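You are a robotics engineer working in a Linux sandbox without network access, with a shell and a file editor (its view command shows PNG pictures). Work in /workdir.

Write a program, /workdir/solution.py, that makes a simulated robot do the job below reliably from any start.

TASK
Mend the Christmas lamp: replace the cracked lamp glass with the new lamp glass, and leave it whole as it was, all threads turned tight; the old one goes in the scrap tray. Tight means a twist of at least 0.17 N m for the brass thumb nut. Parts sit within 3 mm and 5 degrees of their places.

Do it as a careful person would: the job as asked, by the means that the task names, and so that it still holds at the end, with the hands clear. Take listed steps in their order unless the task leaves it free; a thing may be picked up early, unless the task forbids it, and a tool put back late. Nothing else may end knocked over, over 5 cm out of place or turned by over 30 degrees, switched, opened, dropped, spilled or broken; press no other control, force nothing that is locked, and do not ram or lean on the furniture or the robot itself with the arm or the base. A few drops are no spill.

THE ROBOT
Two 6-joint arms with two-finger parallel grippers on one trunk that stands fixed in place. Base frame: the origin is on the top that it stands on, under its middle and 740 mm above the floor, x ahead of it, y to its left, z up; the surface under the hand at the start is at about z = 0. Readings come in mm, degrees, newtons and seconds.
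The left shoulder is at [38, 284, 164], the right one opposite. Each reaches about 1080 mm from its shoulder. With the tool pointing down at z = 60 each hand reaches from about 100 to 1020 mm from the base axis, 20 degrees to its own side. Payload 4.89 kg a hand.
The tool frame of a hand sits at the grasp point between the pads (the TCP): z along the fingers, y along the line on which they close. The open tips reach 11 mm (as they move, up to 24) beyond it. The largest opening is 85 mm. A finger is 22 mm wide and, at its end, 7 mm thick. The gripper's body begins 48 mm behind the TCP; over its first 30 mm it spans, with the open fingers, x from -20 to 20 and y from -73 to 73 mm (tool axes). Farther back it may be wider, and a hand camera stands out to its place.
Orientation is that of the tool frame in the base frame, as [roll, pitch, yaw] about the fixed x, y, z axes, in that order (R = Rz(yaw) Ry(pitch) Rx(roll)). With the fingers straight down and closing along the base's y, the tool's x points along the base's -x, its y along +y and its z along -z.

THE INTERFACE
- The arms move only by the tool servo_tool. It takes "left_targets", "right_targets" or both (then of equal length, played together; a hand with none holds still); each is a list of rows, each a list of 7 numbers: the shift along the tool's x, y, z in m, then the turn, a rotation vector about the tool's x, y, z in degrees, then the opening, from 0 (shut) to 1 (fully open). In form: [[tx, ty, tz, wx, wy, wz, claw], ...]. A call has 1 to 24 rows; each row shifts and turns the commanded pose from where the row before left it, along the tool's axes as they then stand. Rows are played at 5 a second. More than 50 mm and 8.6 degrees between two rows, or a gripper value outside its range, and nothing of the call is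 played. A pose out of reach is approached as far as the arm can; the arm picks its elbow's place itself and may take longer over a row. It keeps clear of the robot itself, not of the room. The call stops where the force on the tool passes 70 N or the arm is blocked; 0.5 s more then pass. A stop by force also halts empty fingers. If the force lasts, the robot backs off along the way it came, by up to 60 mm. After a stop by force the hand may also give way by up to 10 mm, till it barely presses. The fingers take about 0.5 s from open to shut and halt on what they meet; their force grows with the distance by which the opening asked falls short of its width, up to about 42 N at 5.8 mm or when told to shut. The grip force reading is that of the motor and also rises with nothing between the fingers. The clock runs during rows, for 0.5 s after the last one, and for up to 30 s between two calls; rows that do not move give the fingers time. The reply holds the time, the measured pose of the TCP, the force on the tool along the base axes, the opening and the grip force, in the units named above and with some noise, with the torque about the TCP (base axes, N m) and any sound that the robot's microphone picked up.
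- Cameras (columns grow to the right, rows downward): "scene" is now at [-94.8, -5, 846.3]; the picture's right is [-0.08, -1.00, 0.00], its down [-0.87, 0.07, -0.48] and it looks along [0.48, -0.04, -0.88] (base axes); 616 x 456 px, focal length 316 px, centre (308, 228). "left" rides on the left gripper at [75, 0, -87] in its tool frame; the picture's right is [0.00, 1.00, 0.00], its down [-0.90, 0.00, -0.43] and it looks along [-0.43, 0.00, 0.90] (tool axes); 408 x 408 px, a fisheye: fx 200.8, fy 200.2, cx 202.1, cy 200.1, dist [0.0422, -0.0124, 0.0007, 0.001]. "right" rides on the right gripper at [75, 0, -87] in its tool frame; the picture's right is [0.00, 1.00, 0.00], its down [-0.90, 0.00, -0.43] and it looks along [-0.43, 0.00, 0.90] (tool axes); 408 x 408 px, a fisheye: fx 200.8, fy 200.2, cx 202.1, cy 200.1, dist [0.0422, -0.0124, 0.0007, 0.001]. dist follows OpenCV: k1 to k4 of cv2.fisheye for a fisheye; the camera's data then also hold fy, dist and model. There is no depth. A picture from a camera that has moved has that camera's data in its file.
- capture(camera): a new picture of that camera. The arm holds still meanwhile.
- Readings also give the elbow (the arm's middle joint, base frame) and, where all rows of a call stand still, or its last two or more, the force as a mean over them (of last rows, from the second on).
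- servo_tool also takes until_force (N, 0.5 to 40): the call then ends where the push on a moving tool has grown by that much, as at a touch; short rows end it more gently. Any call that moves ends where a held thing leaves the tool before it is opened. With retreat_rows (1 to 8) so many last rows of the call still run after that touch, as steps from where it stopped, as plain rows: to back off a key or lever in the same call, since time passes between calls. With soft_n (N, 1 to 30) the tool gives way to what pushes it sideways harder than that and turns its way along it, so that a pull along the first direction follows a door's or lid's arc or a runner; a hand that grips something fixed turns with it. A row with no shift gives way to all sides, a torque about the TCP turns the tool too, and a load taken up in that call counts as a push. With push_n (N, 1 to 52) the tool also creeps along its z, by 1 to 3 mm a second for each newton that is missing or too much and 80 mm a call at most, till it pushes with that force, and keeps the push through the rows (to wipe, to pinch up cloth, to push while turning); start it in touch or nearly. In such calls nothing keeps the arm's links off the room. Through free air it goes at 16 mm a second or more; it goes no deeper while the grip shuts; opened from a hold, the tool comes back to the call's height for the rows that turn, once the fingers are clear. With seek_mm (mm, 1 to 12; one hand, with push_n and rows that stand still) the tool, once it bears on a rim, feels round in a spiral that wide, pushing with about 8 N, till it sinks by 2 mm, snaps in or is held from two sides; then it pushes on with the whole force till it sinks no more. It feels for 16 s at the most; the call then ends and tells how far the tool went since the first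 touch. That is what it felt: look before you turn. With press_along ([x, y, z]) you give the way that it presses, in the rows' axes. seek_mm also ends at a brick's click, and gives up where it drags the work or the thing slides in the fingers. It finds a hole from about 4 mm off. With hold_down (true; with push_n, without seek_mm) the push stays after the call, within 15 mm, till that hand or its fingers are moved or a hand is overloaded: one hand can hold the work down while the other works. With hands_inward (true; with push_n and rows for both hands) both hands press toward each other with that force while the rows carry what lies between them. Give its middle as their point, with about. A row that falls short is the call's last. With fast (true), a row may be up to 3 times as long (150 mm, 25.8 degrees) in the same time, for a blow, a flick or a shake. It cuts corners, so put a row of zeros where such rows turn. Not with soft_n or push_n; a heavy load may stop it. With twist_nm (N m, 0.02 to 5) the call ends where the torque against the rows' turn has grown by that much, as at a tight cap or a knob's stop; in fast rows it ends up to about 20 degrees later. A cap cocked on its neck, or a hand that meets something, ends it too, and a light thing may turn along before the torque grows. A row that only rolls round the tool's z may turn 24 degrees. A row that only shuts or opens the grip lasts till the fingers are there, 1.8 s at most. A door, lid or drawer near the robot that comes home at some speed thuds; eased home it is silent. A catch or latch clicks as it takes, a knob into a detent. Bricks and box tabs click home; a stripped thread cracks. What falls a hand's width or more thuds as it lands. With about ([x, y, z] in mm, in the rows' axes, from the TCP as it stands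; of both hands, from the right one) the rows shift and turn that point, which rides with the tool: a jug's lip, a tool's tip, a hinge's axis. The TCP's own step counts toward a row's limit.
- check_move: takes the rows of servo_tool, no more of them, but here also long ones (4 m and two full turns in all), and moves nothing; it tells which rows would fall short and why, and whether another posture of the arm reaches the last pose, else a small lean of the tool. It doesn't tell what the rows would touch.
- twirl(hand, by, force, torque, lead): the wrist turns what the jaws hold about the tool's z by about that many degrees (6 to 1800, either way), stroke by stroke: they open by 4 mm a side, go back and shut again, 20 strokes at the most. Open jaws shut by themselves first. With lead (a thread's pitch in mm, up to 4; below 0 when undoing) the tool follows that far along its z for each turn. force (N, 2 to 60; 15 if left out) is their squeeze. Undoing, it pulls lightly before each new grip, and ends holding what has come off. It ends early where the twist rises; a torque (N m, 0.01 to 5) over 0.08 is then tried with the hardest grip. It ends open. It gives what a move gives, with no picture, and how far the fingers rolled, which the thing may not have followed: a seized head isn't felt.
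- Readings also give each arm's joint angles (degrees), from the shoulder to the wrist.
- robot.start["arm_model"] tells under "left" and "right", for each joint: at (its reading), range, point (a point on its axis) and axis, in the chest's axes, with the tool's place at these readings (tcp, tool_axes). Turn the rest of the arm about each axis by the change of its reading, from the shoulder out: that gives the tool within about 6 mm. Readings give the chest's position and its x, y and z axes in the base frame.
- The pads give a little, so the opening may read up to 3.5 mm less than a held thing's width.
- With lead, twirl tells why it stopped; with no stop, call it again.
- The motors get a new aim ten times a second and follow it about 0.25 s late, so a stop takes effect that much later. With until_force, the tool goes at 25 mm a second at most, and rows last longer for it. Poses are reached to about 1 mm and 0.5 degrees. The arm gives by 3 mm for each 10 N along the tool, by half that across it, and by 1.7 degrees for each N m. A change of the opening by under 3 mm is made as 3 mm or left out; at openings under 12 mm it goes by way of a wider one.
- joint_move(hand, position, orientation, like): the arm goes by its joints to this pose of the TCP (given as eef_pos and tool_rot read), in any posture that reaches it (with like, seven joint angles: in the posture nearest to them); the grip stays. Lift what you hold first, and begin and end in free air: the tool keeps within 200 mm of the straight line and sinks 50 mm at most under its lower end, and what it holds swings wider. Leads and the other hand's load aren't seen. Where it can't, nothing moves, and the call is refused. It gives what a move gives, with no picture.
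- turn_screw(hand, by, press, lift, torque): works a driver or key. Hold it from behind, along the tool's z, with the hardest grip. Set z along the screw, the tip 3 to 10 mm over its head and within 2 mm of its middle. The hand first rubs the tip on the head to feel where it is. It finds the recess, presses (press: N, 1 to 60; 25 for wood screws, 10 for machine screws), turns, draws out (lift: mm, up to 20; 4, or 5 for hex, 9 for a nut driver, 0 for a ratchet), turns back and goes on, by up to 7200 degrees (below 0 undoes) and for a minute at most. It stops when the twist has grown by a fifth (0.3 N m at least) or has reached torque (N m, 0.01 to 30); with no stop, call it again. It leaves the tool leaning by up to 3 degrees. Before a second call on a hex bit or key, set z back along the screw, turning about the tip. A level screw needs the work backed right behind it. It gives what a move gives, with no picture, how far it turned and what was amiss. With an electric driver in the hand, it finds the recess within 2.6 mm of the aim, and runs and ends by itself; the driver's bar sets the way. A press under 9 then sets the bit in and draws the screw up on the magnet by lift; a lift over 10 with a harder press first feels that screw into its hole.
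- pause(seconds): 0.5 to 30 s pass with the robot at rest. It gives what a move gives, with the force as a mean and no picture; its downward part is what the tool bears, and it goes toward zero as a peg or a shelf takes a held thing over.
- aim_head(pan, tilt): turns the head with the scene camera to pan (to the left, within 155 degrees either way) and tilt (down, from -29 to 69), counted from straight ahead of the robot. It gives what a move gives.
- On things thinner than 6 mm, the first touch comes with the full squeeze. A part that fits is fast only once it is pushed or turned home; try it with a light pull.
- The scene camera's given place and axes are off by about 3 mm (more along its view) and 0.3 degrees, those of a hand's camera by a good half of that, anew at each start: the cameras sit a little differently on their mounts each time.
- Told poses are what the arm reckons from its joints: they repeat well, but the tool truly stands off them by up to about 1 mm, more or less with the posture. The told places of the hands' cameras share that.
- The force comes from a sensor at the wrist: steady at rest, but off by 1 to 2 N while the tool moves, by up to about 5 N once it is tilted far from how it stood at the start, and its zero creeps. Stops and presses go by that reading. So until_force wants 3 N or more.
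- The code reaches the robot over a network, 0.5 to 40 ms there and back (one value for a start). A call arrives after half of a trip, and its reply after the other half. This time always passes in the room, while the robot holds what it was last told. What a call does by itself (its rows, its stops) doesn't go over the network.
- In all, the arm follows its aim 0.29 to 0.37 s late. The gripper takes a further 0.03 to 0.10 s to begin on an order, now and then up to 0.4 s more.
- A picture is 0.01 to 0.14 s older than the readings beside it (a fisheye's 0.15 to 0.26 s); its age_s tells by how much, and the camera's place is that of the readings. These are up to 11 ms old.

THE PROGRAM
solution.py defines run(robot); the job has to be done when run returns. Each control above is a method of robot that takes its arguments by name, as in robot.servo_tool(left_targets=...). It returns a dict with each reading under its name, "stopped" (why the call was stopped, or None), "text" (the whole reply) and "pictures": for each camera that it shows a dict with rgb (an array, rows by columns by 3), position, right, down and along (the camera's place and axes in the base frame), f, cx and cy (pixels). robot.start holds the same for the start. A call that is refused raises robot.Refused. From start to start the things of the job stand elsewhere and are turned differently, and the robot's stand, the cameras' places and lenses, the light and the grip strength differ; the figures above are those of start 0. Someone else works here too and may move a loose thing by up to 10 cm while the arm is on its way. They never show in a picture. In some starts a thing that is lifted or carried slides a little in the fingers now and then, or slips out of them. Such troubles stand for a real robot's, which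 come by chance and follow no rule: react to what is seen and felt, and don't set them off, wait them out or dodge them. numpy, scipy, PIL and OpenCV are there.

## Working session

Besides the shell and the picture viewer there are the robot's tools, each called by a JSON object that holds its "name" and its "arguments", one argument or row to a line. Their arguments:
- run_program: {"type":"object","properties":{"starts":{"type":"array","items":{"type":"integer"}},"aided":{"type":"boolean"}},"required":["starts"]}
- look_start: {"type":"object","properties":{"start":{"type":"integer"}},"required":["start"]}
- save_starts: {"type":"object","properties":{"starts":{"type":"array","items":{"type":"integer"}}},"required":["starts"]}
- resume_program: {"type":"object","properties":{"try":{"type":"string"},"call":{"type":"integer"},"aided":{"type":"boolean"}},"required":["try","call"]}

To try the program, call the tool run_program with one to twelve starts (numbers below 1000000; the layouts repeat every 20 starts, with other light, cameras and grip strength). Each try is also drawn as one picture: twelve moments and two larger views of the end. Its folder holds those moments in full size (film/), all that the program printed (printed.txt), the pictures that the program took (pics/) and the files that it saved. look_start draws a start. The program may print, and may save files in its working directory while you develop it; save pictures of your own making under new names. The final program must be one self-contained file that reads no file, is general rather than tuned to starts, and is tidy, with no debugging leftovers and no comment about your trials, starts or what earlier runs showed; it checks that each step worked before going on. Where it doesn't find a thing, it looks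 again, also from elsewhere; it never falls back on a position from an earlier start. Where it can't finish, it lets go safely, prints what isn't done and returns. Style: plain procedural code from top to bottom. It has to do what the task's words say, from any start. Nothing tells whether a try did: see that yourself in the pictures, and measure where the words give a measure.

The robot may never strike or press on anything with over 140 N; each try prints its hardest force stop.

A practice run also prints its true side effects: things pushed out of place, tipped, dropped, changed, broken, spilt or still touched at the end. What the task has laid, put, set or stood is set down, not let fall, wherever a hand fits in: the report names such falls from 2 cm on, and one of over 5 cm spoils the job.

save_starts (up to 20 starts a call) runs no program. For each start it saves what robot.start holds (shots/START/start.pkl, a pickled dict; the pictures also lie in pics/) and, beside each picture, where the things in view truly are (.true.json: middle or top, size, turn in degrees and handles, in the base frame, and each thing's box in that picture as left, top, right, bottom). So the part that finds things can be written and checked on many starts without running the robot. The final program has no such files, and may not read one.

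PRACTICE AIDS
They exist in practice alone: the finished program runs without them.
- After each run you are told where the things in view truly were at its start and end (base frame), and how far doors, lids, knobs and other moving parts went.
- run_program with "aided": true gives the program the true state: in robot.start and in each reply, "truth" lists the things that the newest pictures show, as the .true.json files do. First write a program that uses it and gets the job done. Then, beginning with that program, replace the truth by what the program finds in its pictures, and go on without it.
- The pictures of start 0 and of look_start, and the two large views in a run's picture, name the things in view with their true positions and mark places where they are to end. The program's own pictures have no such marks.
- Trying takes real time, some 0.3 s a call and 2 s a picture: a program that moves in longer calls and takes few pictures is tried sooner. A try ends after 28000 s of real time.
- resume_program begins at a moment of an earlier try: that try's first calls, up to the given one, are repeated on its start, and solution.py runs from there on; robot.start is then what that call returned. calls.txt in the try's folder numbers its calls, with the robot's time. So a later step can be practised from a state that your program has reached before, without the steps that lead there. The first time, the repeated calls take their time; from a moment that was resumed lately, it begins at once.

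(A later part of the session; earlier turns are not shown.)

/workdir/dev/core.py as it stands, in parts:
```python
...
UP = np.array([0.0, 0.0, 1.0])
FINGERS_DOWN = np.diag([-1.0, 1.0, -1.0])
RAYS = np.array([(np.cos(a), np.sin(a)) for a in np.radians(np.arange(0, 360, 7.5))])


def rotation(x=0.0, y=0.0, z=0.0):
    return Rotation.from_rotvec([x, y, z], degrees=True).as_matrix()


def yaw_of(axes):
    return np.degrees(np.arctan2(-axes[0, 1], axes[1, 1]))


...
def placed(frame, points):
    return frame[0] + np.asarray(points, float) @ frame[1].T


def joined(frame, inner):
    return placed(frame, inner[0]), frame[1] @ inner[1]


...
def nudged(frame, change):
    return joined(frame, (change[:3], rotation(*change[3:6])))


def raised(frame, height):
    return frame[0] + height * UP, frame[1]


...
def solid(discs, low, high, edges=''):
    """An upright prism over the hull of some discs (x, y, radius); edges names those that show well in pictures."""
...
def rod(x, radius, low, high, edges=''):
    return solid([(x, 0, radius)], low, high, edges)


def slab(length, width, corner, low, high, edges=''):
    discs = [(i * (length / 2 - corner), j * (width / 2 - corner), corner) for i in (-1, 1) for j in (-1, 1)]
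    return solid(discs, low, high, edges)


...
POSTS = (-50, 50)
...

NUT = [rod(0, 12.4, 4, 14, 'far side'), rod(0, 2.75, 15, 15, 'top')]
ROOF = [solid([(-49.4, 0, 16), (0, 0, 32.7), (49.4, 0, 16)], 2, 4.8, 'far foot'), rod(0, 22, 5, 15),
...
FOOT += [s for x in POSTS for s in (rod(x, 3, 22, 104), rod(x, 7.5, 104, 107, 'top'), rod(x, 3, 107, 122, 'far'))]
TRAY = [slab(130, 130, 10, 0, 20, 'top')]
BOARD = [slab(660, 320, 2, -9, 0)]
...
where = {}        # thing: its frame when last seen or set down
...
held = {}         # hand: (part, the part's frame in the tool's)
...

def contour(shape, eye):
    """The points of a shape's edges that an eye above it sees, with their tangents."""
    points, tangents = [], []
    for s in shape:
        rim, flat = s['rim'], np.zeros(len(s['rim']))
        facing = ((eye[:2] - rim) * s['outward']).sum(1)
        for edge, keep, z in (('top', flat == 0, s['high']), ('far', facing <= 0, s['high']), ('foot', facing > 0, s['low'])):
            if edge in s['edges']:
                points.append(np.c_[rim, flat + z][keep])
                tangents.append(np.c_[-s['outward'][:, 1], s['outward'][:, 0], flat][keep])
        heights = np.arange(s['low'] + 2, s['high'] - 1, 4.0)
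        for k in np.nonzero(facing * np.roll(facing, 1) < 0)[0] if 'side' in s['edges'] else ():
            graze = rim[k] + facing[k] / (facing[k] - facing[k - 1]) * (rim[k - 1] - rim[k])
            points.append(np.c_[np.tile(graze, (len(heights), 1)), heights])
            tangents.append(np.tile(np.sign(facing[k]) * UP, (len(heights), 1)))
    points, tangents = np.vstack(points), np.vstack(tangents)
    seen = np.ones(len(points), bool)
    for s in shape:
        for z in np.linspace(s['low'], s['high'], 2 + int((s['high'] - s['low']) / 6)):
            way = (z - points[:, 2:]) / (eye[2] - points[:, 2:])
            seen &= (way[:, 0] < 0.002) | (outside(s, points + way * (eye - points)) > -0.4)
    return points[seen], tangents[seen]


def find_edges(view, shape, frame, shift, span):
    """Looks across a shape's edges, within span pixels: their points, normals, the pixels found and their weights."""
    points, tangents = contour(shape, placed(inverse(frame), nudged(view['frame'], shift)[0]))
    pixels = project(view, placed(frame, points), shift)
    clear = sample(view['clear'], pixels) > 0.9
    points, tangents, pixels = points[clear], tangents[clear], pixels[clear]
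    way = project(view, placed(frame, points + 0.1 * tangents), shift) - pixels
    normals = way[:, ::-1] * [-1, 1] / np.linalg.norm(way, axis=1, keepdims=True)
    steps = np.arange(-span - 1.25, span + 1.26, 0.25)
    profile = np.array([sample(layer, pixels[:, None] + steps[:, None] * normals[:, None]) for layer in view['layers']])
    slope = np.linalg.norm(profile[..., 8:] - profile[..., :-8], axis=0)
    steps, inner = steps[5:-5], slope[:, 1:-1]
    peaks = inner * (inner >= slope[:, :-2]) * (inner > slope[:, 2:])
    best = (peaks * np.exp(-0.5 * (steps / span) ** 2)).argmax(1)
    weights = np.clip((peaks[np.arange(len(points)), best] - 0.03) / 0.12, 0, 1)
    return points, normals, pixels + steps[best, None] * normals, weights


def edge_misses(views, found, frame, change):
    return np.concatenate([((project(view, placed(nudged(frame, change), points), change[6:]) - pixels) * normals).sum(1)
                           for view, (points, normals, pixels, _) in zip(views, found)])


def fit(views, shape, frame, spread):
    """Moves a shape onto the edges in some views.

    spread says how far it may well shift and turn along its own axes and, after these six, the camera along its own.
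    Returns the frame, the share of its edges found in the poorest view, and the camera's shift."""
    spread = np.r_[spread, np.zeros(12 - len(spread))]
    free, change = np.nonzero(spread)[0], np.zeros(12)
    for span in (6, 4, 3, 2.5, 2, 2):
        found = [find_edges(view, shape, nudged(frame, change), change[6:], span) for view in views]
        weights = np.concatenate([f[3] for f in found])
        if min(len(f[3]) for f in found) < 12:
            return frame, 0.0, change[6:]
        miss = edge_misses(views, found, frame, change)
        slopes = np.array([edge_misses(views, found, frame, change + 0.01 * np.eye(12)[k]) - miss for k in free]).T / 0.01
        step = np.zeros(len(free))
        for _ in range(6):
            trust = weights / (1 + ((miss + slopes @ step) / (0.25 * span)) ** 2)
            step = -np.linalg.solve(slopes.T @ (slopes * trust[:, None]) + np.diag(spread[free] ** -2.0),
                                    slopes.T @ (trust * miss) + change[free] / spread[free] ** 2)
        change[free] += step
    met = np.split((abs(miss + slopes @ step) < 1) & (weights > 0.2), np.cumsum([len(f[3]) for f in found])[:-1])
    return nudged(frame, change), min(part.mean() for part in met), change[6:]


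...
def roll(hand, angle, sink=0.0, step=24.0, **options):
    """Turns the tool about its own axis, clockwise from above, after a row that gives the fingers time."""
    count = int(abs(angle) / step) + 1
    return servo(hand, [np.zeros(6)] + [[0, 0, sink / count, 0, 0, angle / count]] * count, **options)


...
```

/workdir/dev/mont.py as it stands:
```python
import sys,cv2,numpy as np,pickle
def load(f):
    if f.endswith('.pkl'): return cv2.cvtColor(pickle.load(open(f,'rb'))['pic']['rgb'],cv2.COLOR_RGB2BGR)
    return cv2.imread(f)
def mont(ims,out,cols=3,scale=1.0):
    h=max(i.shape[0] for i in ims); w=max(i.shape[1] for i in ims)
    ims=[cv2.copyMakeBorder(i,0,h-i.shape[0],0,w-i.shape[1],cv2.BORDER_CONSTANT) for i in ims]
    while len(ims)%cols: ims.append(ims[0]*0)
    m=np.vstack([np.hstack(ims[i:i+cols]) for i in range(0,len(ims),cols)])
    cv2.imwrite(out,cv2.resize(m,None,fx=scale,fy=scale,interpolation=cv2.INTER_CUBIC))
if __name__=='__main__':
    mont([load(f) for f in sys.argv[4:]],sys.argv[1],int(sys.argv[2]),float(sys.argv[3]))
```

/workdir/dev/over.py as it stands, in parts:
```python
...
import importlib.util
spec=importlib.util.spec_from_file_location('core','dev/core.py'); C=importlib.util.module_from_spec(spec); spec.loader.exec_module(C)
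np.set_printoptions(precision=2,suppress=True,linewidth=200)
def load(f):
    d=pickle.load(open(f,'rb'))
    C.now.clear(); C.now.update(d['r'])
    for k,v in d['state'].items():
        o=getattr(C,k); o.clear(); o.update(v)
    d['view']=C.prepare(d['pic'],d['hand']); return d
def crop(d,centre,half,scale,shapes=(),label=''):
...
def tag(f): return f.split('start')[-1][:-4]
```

View /workdir/pics/a.png

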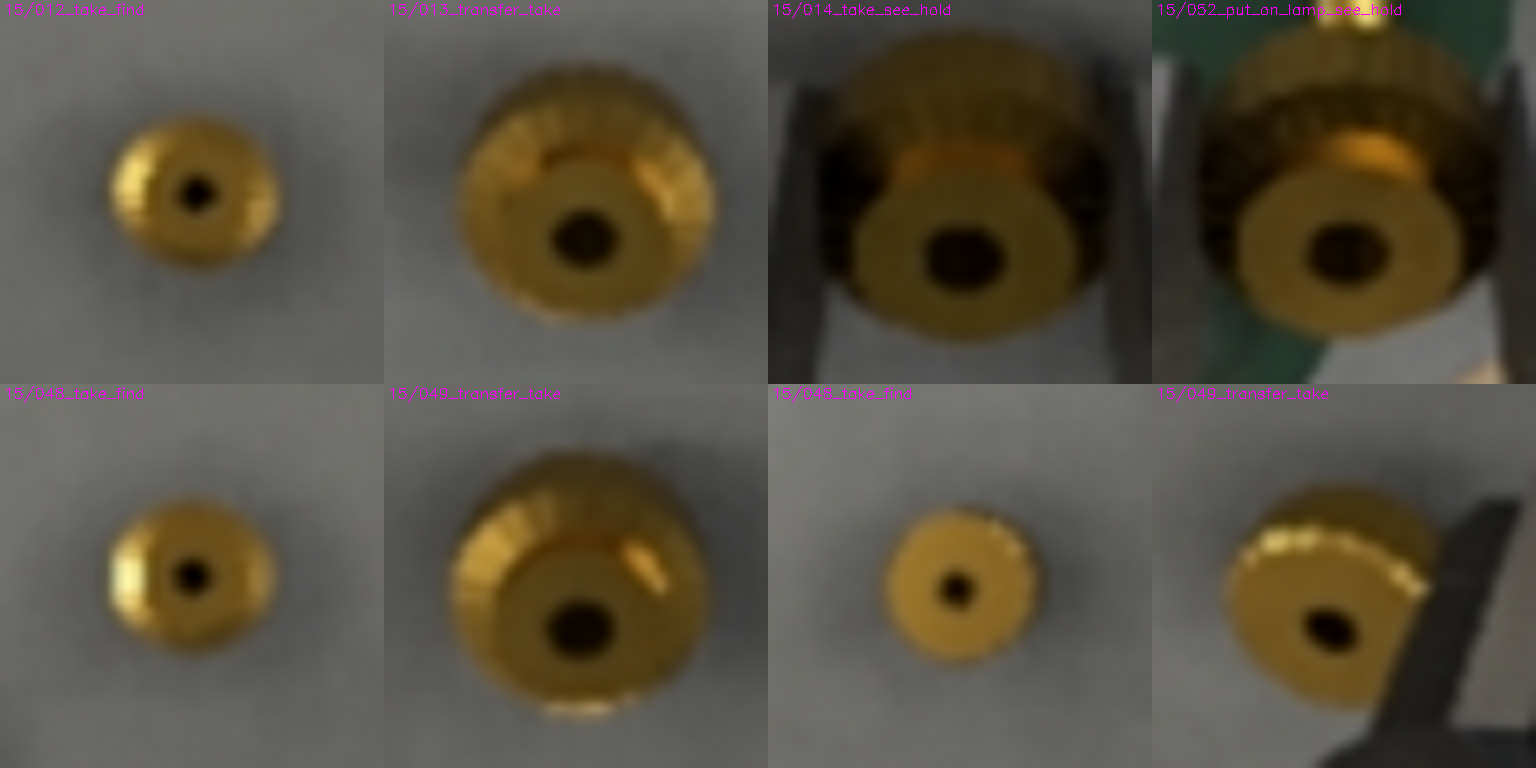

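```bash
cd /workdir && cp dev/core.py dev/core_v2.py && python3 - <<'E'
s=open('dev/core.py').read()
def rep(a,b,n=1):
    global s
    assert s.count(a)==n,(s.count(a),a)
    s=s.replace(a,b)
def between(a,b,new):
    global s
    i=s.index(a); j=s.index(b,i); s=s[:i]+new+s[j:]
rep("""np.arange(0, 360, 7.5))])
""","""np.arange(0, 360, 7.5))])
FACES = np.vstack([np.c_[RAYS, np.zeros(len(RAYS))], UP, -UP])
""")
rep('''def raised(frame, height):''','''def moved(frame, change):
    return frame[0] + change[:3], rotation(*change[3:6]) @ frame[1]


def raised(frame, height):''')
between("def contour(","def find_edges(",'''def hidden(s, points, eye):
    """Which points a solid hides from an eye."""
    way = (np.r_[s['reach'] - 0.4, s['high'], -s['low']] - points @ FACES.T) / ((eye - points) @ FACES.T + 1e-9)
    inward = (eye - points) @ FACES.T + 1e-9 < 0
    return np.where(inward, way, 0.002).max(1) < np.where(inward, 1, way).min(1)


def contour(shape, eye):
    """The points of a shape's edges that an eye sees, with their tangents."""
    points, tangents = [], []
    for s in shape:
        rim, flat = s['rim'], np.zeros(len(s['rim']))
        facing = ((eye[:2] - rim) * s['outward']).sum(1)
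        for edge, z, over in (('top', s['high'], eye[2] - s['high']), ('foot', s['low'], s['low'] - eye[2])):
            ring = 'ring' in s['edges'] and over > 0.3 * np.linalg.norm(eye)
            keep = ring | (edge in s['edges']) & ((facing > 0) != (over > 0))
            points.append(np.c_[rim, flat + z][keep])
            tangents.append(np.c_[-s['outward'][:, 1], s['outward'][:, 0], flat][keep])
        heights = np.arange(s['low'] + 1.5, s['high'] - 1, 2.5)
        for k in np.nonzero(facing * np.roll(facing, 1) < 0)[0] if 'side' in s['edges'] else ():
            graze = rim[k] + facing[k] / (facing[k] - facing[k - 1]) * (rim[k - 1] - rim[k])
            points.append(np.c_[np.tile(graze, (len(heights), 1)), heights])
            tangents.append(np.tile(np.sign(facing[k]) * UP, (len(heights), 1)))
    points, tangents = np.vstack(points), np.vstack(tangents)
    seen = ~np.any([hidden(s, points, eye) for s in shape], axis=0)
    return points[seen], tangents[seen]


''')
rep("placed(nudged(frame, change), points)","placed(moved(frame, change), points)")
rep("find_edges(view, shape, nudged(frame, change), change[6:], span)","find_edges(view, shape, moved(frame, change), change[6:], span)")
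rep("return nudged(frame, change), min(","return moved(frame, change), min(")
rep("spread says how far it may well shift and turn along its own axes and, after these six, the camera along its own.","spread says how far it may well shift and turn along the base's axes and, after these six, the camera along its own.")
between("NUT = [rod","TRAY = [",'''NUT = [rod(0, 12.4, 6, 14, 'top side foot'), rod(0, 7.8, 0, 6, 'foot'), rod(0, 2.75, 0, 15, 'ring')]
ROOF = [solid([(-49.4, 0, 16), (0, 0, 32.7), (49.4, 0, 16)], 2, 4.8, 'top foot'), rod(0, 22, 0, 15),
        rod(0, 10.5, 24, 37.4, 'top')]
GLASS = [rod(0, 28, 0, 85, 'ring top side foot'), rod(0, 25, 0, 85, 'ring')]
FOOT = [slab(146.4, 97.2, 20, 2, 10.5, 'top foot'), slab(134, 84, 12, 10, 22),
        rod(0, 23.5, 22, 27, 'top foot'), rod(0, 14, 27, 69)]
FOOT += [s for x in POSTS for s in (rod(x, 3, 22, 104), rod(x, 7.5, 104, 107, 'ring'), rod(x, 3, 107, 122, 'top'))]
''')
rep("TRAY = [slab(130, 130, 10, 0, 20, 'top')]","TRAY = [slab(130, 130, 10, 0, 20, 'ring')]")
open('dev/core.py','w').write(s)
E
cat > dev/t7.py <<'E'
import sys; sys.path.insert(0,'dev')
from over import *
from scipy.optimize import minimize
def end_over(fr,h): return C.joined(fr,(np.array([0,0,h]),C.rotation(y=180)))
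# nut data: pairs (above, oblique) from take
data=[]
for run in sorted(glob.glob('runs/014_start*')):
    fs=sorted(glob.glob(run+'/*.pkl'))
    for i,f in enumerate(fs):
        if 'transfer_take' in f and 'take_see_hold' in fs[i+1]:
            d2=load(fs[i+1]); name,hold=C.held[d2['hand']]; fr=C.where[name]
            inv=[t for t in d2['truth'] if 'nut' in t['name'] and t['tilt']>90 and np.hypot(*(np.array(t['centre'][:2])-fr[0][:2]))<10]
            z=np.round(fr[0][2]); z={7:9,8:9,10:9,30:31,32:31,29:31}.get(z,z)
            fr=(np.array([*fr[0][:2],z]),C.rotation(z=C.yaw_of(fr[1])))
            data.append(dict(tag=tag(f),name=name,fr=fr,inv=bool(inv),views=[load(fs[i-1])['view'],load(f)['view'],d2['view']]))
pickle.dump(data,open('dev/takes.pkl','wb'))
for d in data:
    if 'nut' not in d['name']: continue
    out=[]
    for fr in (d['fr'],end_over(d['fr'],15)):
        r=[C.fit([v],C.NUT,fr,[5,5]) for v in d['views']]
        r2=C.fit(d['views'][:2],C.NUT,fr,[5,5])
        out.append('q %s two %.2f d %s %s'%(np.array([x[1] for x in r]),r2[1],(r[1][0][0]-r[0][0][0])[:2],(r[2][0][0]-r[0][0][0])[:2]))
    print(d['tag'][:7],d['fr'][0][2],'INV' if d['inv'] else '   ',' | '.join(out))
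E
python3 dev/t7.py
```

```text
12/009_ 121.0     q [0.87 0.85 0.89] two 0.83 d [-0.07  0.33] [-0.13  0.56] | q [0.53 0.49 0.33] two 0.38 d [2.1  5.83] [0.75 3.85]
12/014_ 121.0     q [0.87 0.75 0.84] two 0.77 d [ 0.22 -0.39] [ 0.3  -0.03] | q [0.54 0.46 0.35] two 0.30 d [2.11 1.19] [ 0.28 -1.7 ]
12/042_ 9.0     q [1.   0.89 0.89] two 0.87 d [-0.36  0.18] [-0.39  0.54] | q [0.68 0.52 0.31] two 0.38 d [-4.32  0.29] [-2.4   0.68]
12/047_ 9.0     q [1.   0.87 0.92] two 0.85 d [ 0.35 -0.12] [-0.1  -0.48] | q [0.71 0.49 0.37] two 0.42 d [ 2.6  -2.22] [ 3.4  -2.29]
13/009_ 121.0     q [0.85 0.83 0.71] two 0.83 d [0.36 0.3 ] [0.06 0.01] | q [0.52 0.52 0.28] two 0.38 d [2.6  5.99] [0.81 3.39]
13/014_ 121.0     q [0.91 0.77 0.77] two 0.79 d [ 0.23 -0.78] [-0.   -0.24] | q [0.59 0.52 0.34] two 0.28 d [2.18 0.59] [ 0.18 -2.21]
13/048_ 9.0     q [1.   0.87 0.89] two 0.87 d [-0.52  0.37] [-0.49  0.48] | q [0.71 0.52 0.28] two 0.40 d [-4.22  0.33] [-2.45  0.42]
13/057_ 9.0     q [1.   0.89 0.9 ] two 0.89 d [-0.12 -0.07] [0.38 0.  ] | q [0.71 0.54 0.28] two 0.41 d [ 2.06 -3.68] [ 1.51 -2.42]
14/009_ 121.0     q [0.87 0.85 0.81] two 0.85 d [0.07 0.2 ] [0.15 0.28] | q [0.58 0.54 0.28] two 0.40 d [2.15 5.7 ] [0.82 3.78]
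14/014_ 121.0     q [0.87 0.79 0.79] two 0.77 d [ 0.14 -0.16] [0.34 0.19] | q [0.57 0.56 0.37] two 0.30 d [1.79 1.15] [ 0.36 -1.78]
14/045_ 9.0     q [1.   0.85 0.89] two 0.85 d [-0.46  0.16] [-0.35  0.46] | q [0.71 0.57 0.24] two 0.38 d [-4.14  1.29] [-2.87  0.81]
14/050_ 9.0     q [1.   0.89 0.89] two 0.89 d [ 0.16 -0.33] [ 0.21 -0.2 ] | q [0.71 0.51 0.29] two 0.33 d [ 2.63 -2.04] [ 2.11 -1.81]
15/009_ 121.0     q [0.83 0.79 0.72] two 0.85 d [0.13 0.38] [0.3  0.69] | q [0.55 0.44 0.28] two 0.37 d [2.44 6.15] [1.13 4.25]
15/013_ 9.0 INV q [1.   0.64 0.54] two 0.55 d [1.31 0.05] [1.84 1.09] | q [0.82 0.84 0.85] two 0.81 d [-0.83 -0.62] [-1.16 -0.13]
15/018_ 121.0     q [0.85 0.77 0.9 ] two 0.77 d [ 0.2  -0.14] [-0.17  0.13] | q [0.59 0.52 0.28] two 0.27 d [2.02 1.23] [ 1.2  -0.32]
15/049_ 9.0 INV q [1.   0.66 0.58] two 0.57 d [ 1.84 -0.33] [2.19 0.05] | q [0.82 0.83 0.88] two 0.82 d [-0.6  -0.07] [-1.16  0.49]
16/009_ 121.0     q [0.83 0.83 0.78] two 0.85 d [-0.08  0.3 ] [0.05 0.2 ] | q [0.56 0.49 0.29] two 0.38 d [1.84 6.07] [0.76 3.89]
16/014_ 121.0     q [0.89 0.79 0.84] two 0.79 d [-0.21 -0.46] [-0.15 -0.02] | q [0.62 0.54 0.35] two 0.32 d [2.09 1.15] [-0.08 -1.77]
16/051_ 9.0     q [1.   0.89 0.95] two 0.87 d [-0.24 -0.2 ] [-0.29 -0.76] | q [0.71 0.56 0.4 ] two 0.41 d [-3.09  0.7 ] [-4.3   0.43]
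16/056_ 9.0     q [1.   0.85 0.92] two 0.85 d [-0.4  -0.04] [-0.68 -0.22] | q [0.71 0.51 0.35] two 0.41 d [ 1.83 -2.41] [ 2.41 -3.2 ]
17/009_ 121.0     q [0.83 0.89 0.89] two 0.85 d [-0.19 -0.13] [-0.09  0.01] | q [0.61 0.44 0.27] two 0.42 d [2.13 5.38] [0.77 3.8 ]
17/014_ 121.0     q [0.83 0.87 0.87] two 0.79 d [ 0.19 -0.98] [ 0.08 -0.68] | q [0.62 0.51 0.3 ] two 0.29 d [2.25 0.34] [ 1.41 -2.22]
17/045_ 9.0     q [1.   0.85 0.95] two 0.85 d [-0.07 -0.07] [-0.17  0.02] | q [0.71 0.46 0.27] two 0.35 d [-4.43  0.29] [-2.4   0.03]
17/050_ 9.0     q [1.   0.89 0.92] two 0.89 d [-0.17 -0.47] [0.62 0.01] | q [0.7  0.52 0.31] two 0.37 d [ 2.94 -3.52] [ 2.33 -1.51]
18/009_ 121.0     q [0.92 0.77 0.68] two 0.74 d [0.24 0.06] [ 0.15 -0.37] | q [0.56 0.52 0.32] two 0.24 d [ 2.2  -1.78] [0.01 1.53]
18/014_ 121.0     q [0.96 0.79 0.84] two 0.74 d [ 0.06 -0.54] [ 0.08 -0.36] | q [0.49 0.46 0.38] two 0.40 d [1.73 1.31] [1.77 1.77]
18/045_ 9.0     q [1.   0.85 0.95] two 0.87 d [-0.03  0.15] [ 0.08 -0.28] | q [0.71 0.56 0.35] two 0.41 d [-3.25  0.3 ] [-3.79  0.29]
18/050_ 9.0     q [1.   0.85 0.86] two 0.87 d [ 0.15 -0.04] [-0.2   0.02] | q [0.71 0.54 0.43] two 0.38 d [ 2.26 -2.13] [ 3.39 -2.7 ]
19/009_ 121.0     q [0.87 0.85 0.9 ] two 0.85 d [ 0.02 -0.01] [0.02 0.09] | q [0.56 0.48 0.24] two 0.41 d [2.02 5.76] [0.95 3.65]
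19/014_ 121.0     q [0.85 0.75 0.92] two 0.74 d [ 0.24 -0.3 ] [-0.06 -0.2 ] | q [0.56 0.53 0.34] two 0.27 d [2.18 0.99] [ 0.31 -1.84]
19/042_ 9.0     q [1.   0.91 0.93] two 0.91 d [-0.04  0.71] [0.03 0.21] | q [0.71 0.57 0.33] two 0.40 d [3.8  0.74] [2.35 0.32]
19/047_ 9.0     q [1.   0.7  0.95] two 0.72 d [0.05 0.17] [0.03 0.4 ] | q [0.71 0.5  0.25] two 0.36 d [0.16 4.22] [0.1  2.87]
```

```bash
cd /workdir && cat > dev/t8.py <<'E'
import sys; sys.path.insert(0,'dev')
from over import *
data=pickle.load(open('dev/takes.pkl','rb'))
def end_over(fr,h): return C.joined(fr,(np.array([0,0,h]),C.rotation(y=180)))
def score(shape,ds,spread):
    q=[];dd=[]
    for d in ds:
        fr=end_over(d['fr'],15) if d['inv'] else d['fr']
        r=[C.fit([v],shape,fr,spread) for v in d['views']]
        q.append([x[1] for x in r])
        ax=d['views'][2]['frame'][1][:,1].copy(); ax[2]=0; ax/=-np.linalg.norm(ax)
        dd.append([(r[k][0][0]-r[0][0][0])@ax for k in (1,2)])
    return 'q %s dx %s sd %s'%(np.mean(q,0),np.mean(dd,0),np.std(dd,0))
nuts=[d for d in data if 'nut' in d['name'] and not d['inv'] and d['fr'][0][2]<20][:10]; inv=[d for d in data if d['inv']]
for lo,hi,hub,e in ((6,14,7.8,'top side foot'),(5,14,7.8,'top side foot'),(7,14,7.8,'top side foot'),(8,14,7.8,'top side foot'),(7,14.5,7.8,'top side foot'),(7,14,8.5,'top side foot'),(7,14,7,'top side foot')):
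    sh=[C.rod(0,12.4,lo,hi,e),C.rod(0,hub,0,6,'foot'),C.rod(0,2.75,0,15,'ring')]
    print(lo,hi,hub,score(sh,nuts,[5,5]),'| inv',score(sh,inv,[5,5]))
gl=[d for d in data if 'new glass' in d['name']]; go=[d for d in data if 'cracked' in d['name']]
for ro,ri in ((28,25),(28.3,25),(28,24.5),(27.7,24.5),(27.7,25),(28,25.5),(27.5,24.2)):
    sh=[C.rod(0,ro,0,85,'ring top side foot'),C.rod(0,ri,0,85,'ring')]
    print(ro,ri,score(sh,gl,[5,5]),'| old',score(sh,go,[5,5]))
ims=[]
for d in gl[:2]+go[:2]+inv[:1]+nuts[:1]:
    sh=C.GLASS if 'glass' in d['name'] else C.NUT
    fr=end_over(d['fr'],15) if d['inv'] else d['fr']
    f=C.fit(d['views'][:2],sh,fr,[5,5])[0]
    for v in d['views'][1:]:
        g='glass' in d['name']
        ims.append(crop(dict(view=v,pic=v),f[0]+[0,0,60 if g else (-8 if d['inv'] else 8)],75 if g else 25,2.6 if g else 7.8,[(sh,f,(255,255,0))],d['tag']))
mont(ims,'pics/a.png',4,1)
E
python3 dev/t8.py
```

```text
6 14 7.8 q [1.   0.87 0.91] dx [-0.22 -0.24] sd [0.22 0.23] | inv q [0.82 0.83 0.86] dx [-0.78 -1.16] sd [0.18 0.  ]
5 14 7.8 q [1.   0.87 0.94] dx [-0.3 -0.4] sd [0.21 0.23] | inv q [0.82 0.83 0.86] dx [-0.54 -0.93] sd [0.15 0.02]
7 14 7.8 q [1.   0.88 0.76] dx [-0.17 -0.27] sd [0.22 0.25] | inv q [0.82 0.84 0.76] dx [-0.92 -1.07] sd [0.31 0.03]
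8 14 7.8 q [1.   0.85 0.66] dx [-0.19 -0.35] sd [0.21 0.27] | inv q [0.82 0.7  0.74] dx [-0.89 -1.01] sd [0.26 0.03]
7 14.5 7.8 q [1.   0.88 0.81] dx [-0.02  0.05] sd [0.22 0.22] | inv q [0.82 0.81 0.75] dx [-0.96 -1.26] sd [0.31 0.07]
7 14 8.5 q [1.   0.88 0.72] dx [-0.17 -0.18] sd [0.22 0.26] | inv q [0.82 0.83 0.9 ] dx [-0.85 -0.94] sd [0.2  0.05]
7 14 7 q [1.   0.88 0.76] dx [-0.17 -0.27] sd [0.22 0.25] | inv q [0.83 0.79 0.65] dx [-0.88 -1.04] sd [0.26 0.04]
28 25 q [0.94 0.85 0.82] dx [-0.05  0.15] sd [0.19 0.35] | old q [0.96 0.8  0.79] dx [0.22 0.08] sd [0.16 0.19]
28.3 25 q [0.85 0.81 0.83] dx [-0.29 -0.12] sd [0.22 0.33] | old q [0.96 0.8  0.83] dx [-0.09 -0.15] sd [0.17 0.2 ]
28 24.5 q [1.   0.91 0.91] dx [-0.03  0.11] sd [0.17 0.35] | old q [1.  0.9 0.9] dx [0.26 0.09] sd [0.17 0.17]
27.7 24.5 q [1.   0.92 0.89] dx [0.1  0.24] sd [0.18 0.32] | old q [0.98 0.88 0.84] dx [0.37 0.17] sd [0.2  0.18]
27.7 25 q [0.93 0.82 0.78] dx [0.12 0.38] sd [0.2  0.29] | old q [0.93 0.78 0.74] dx [0.33 0.2 ] sd [0.19 0.15]
28 25.5 q [0.56 0.68 0.73] dx [-0.02  0.22] sd [0.18 0.35] | old q [0.64 0.65 0.69] dx [0.23 0.16] sd [0.15 0.19]
27.5 24.2 q [0.99 0.9  0.84] dx [0.29 0.49] sd [0.18 0.33] | old q [0.83 0.86 0.79] dx [0.57 0.43] sd [0.21 0.22]
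```

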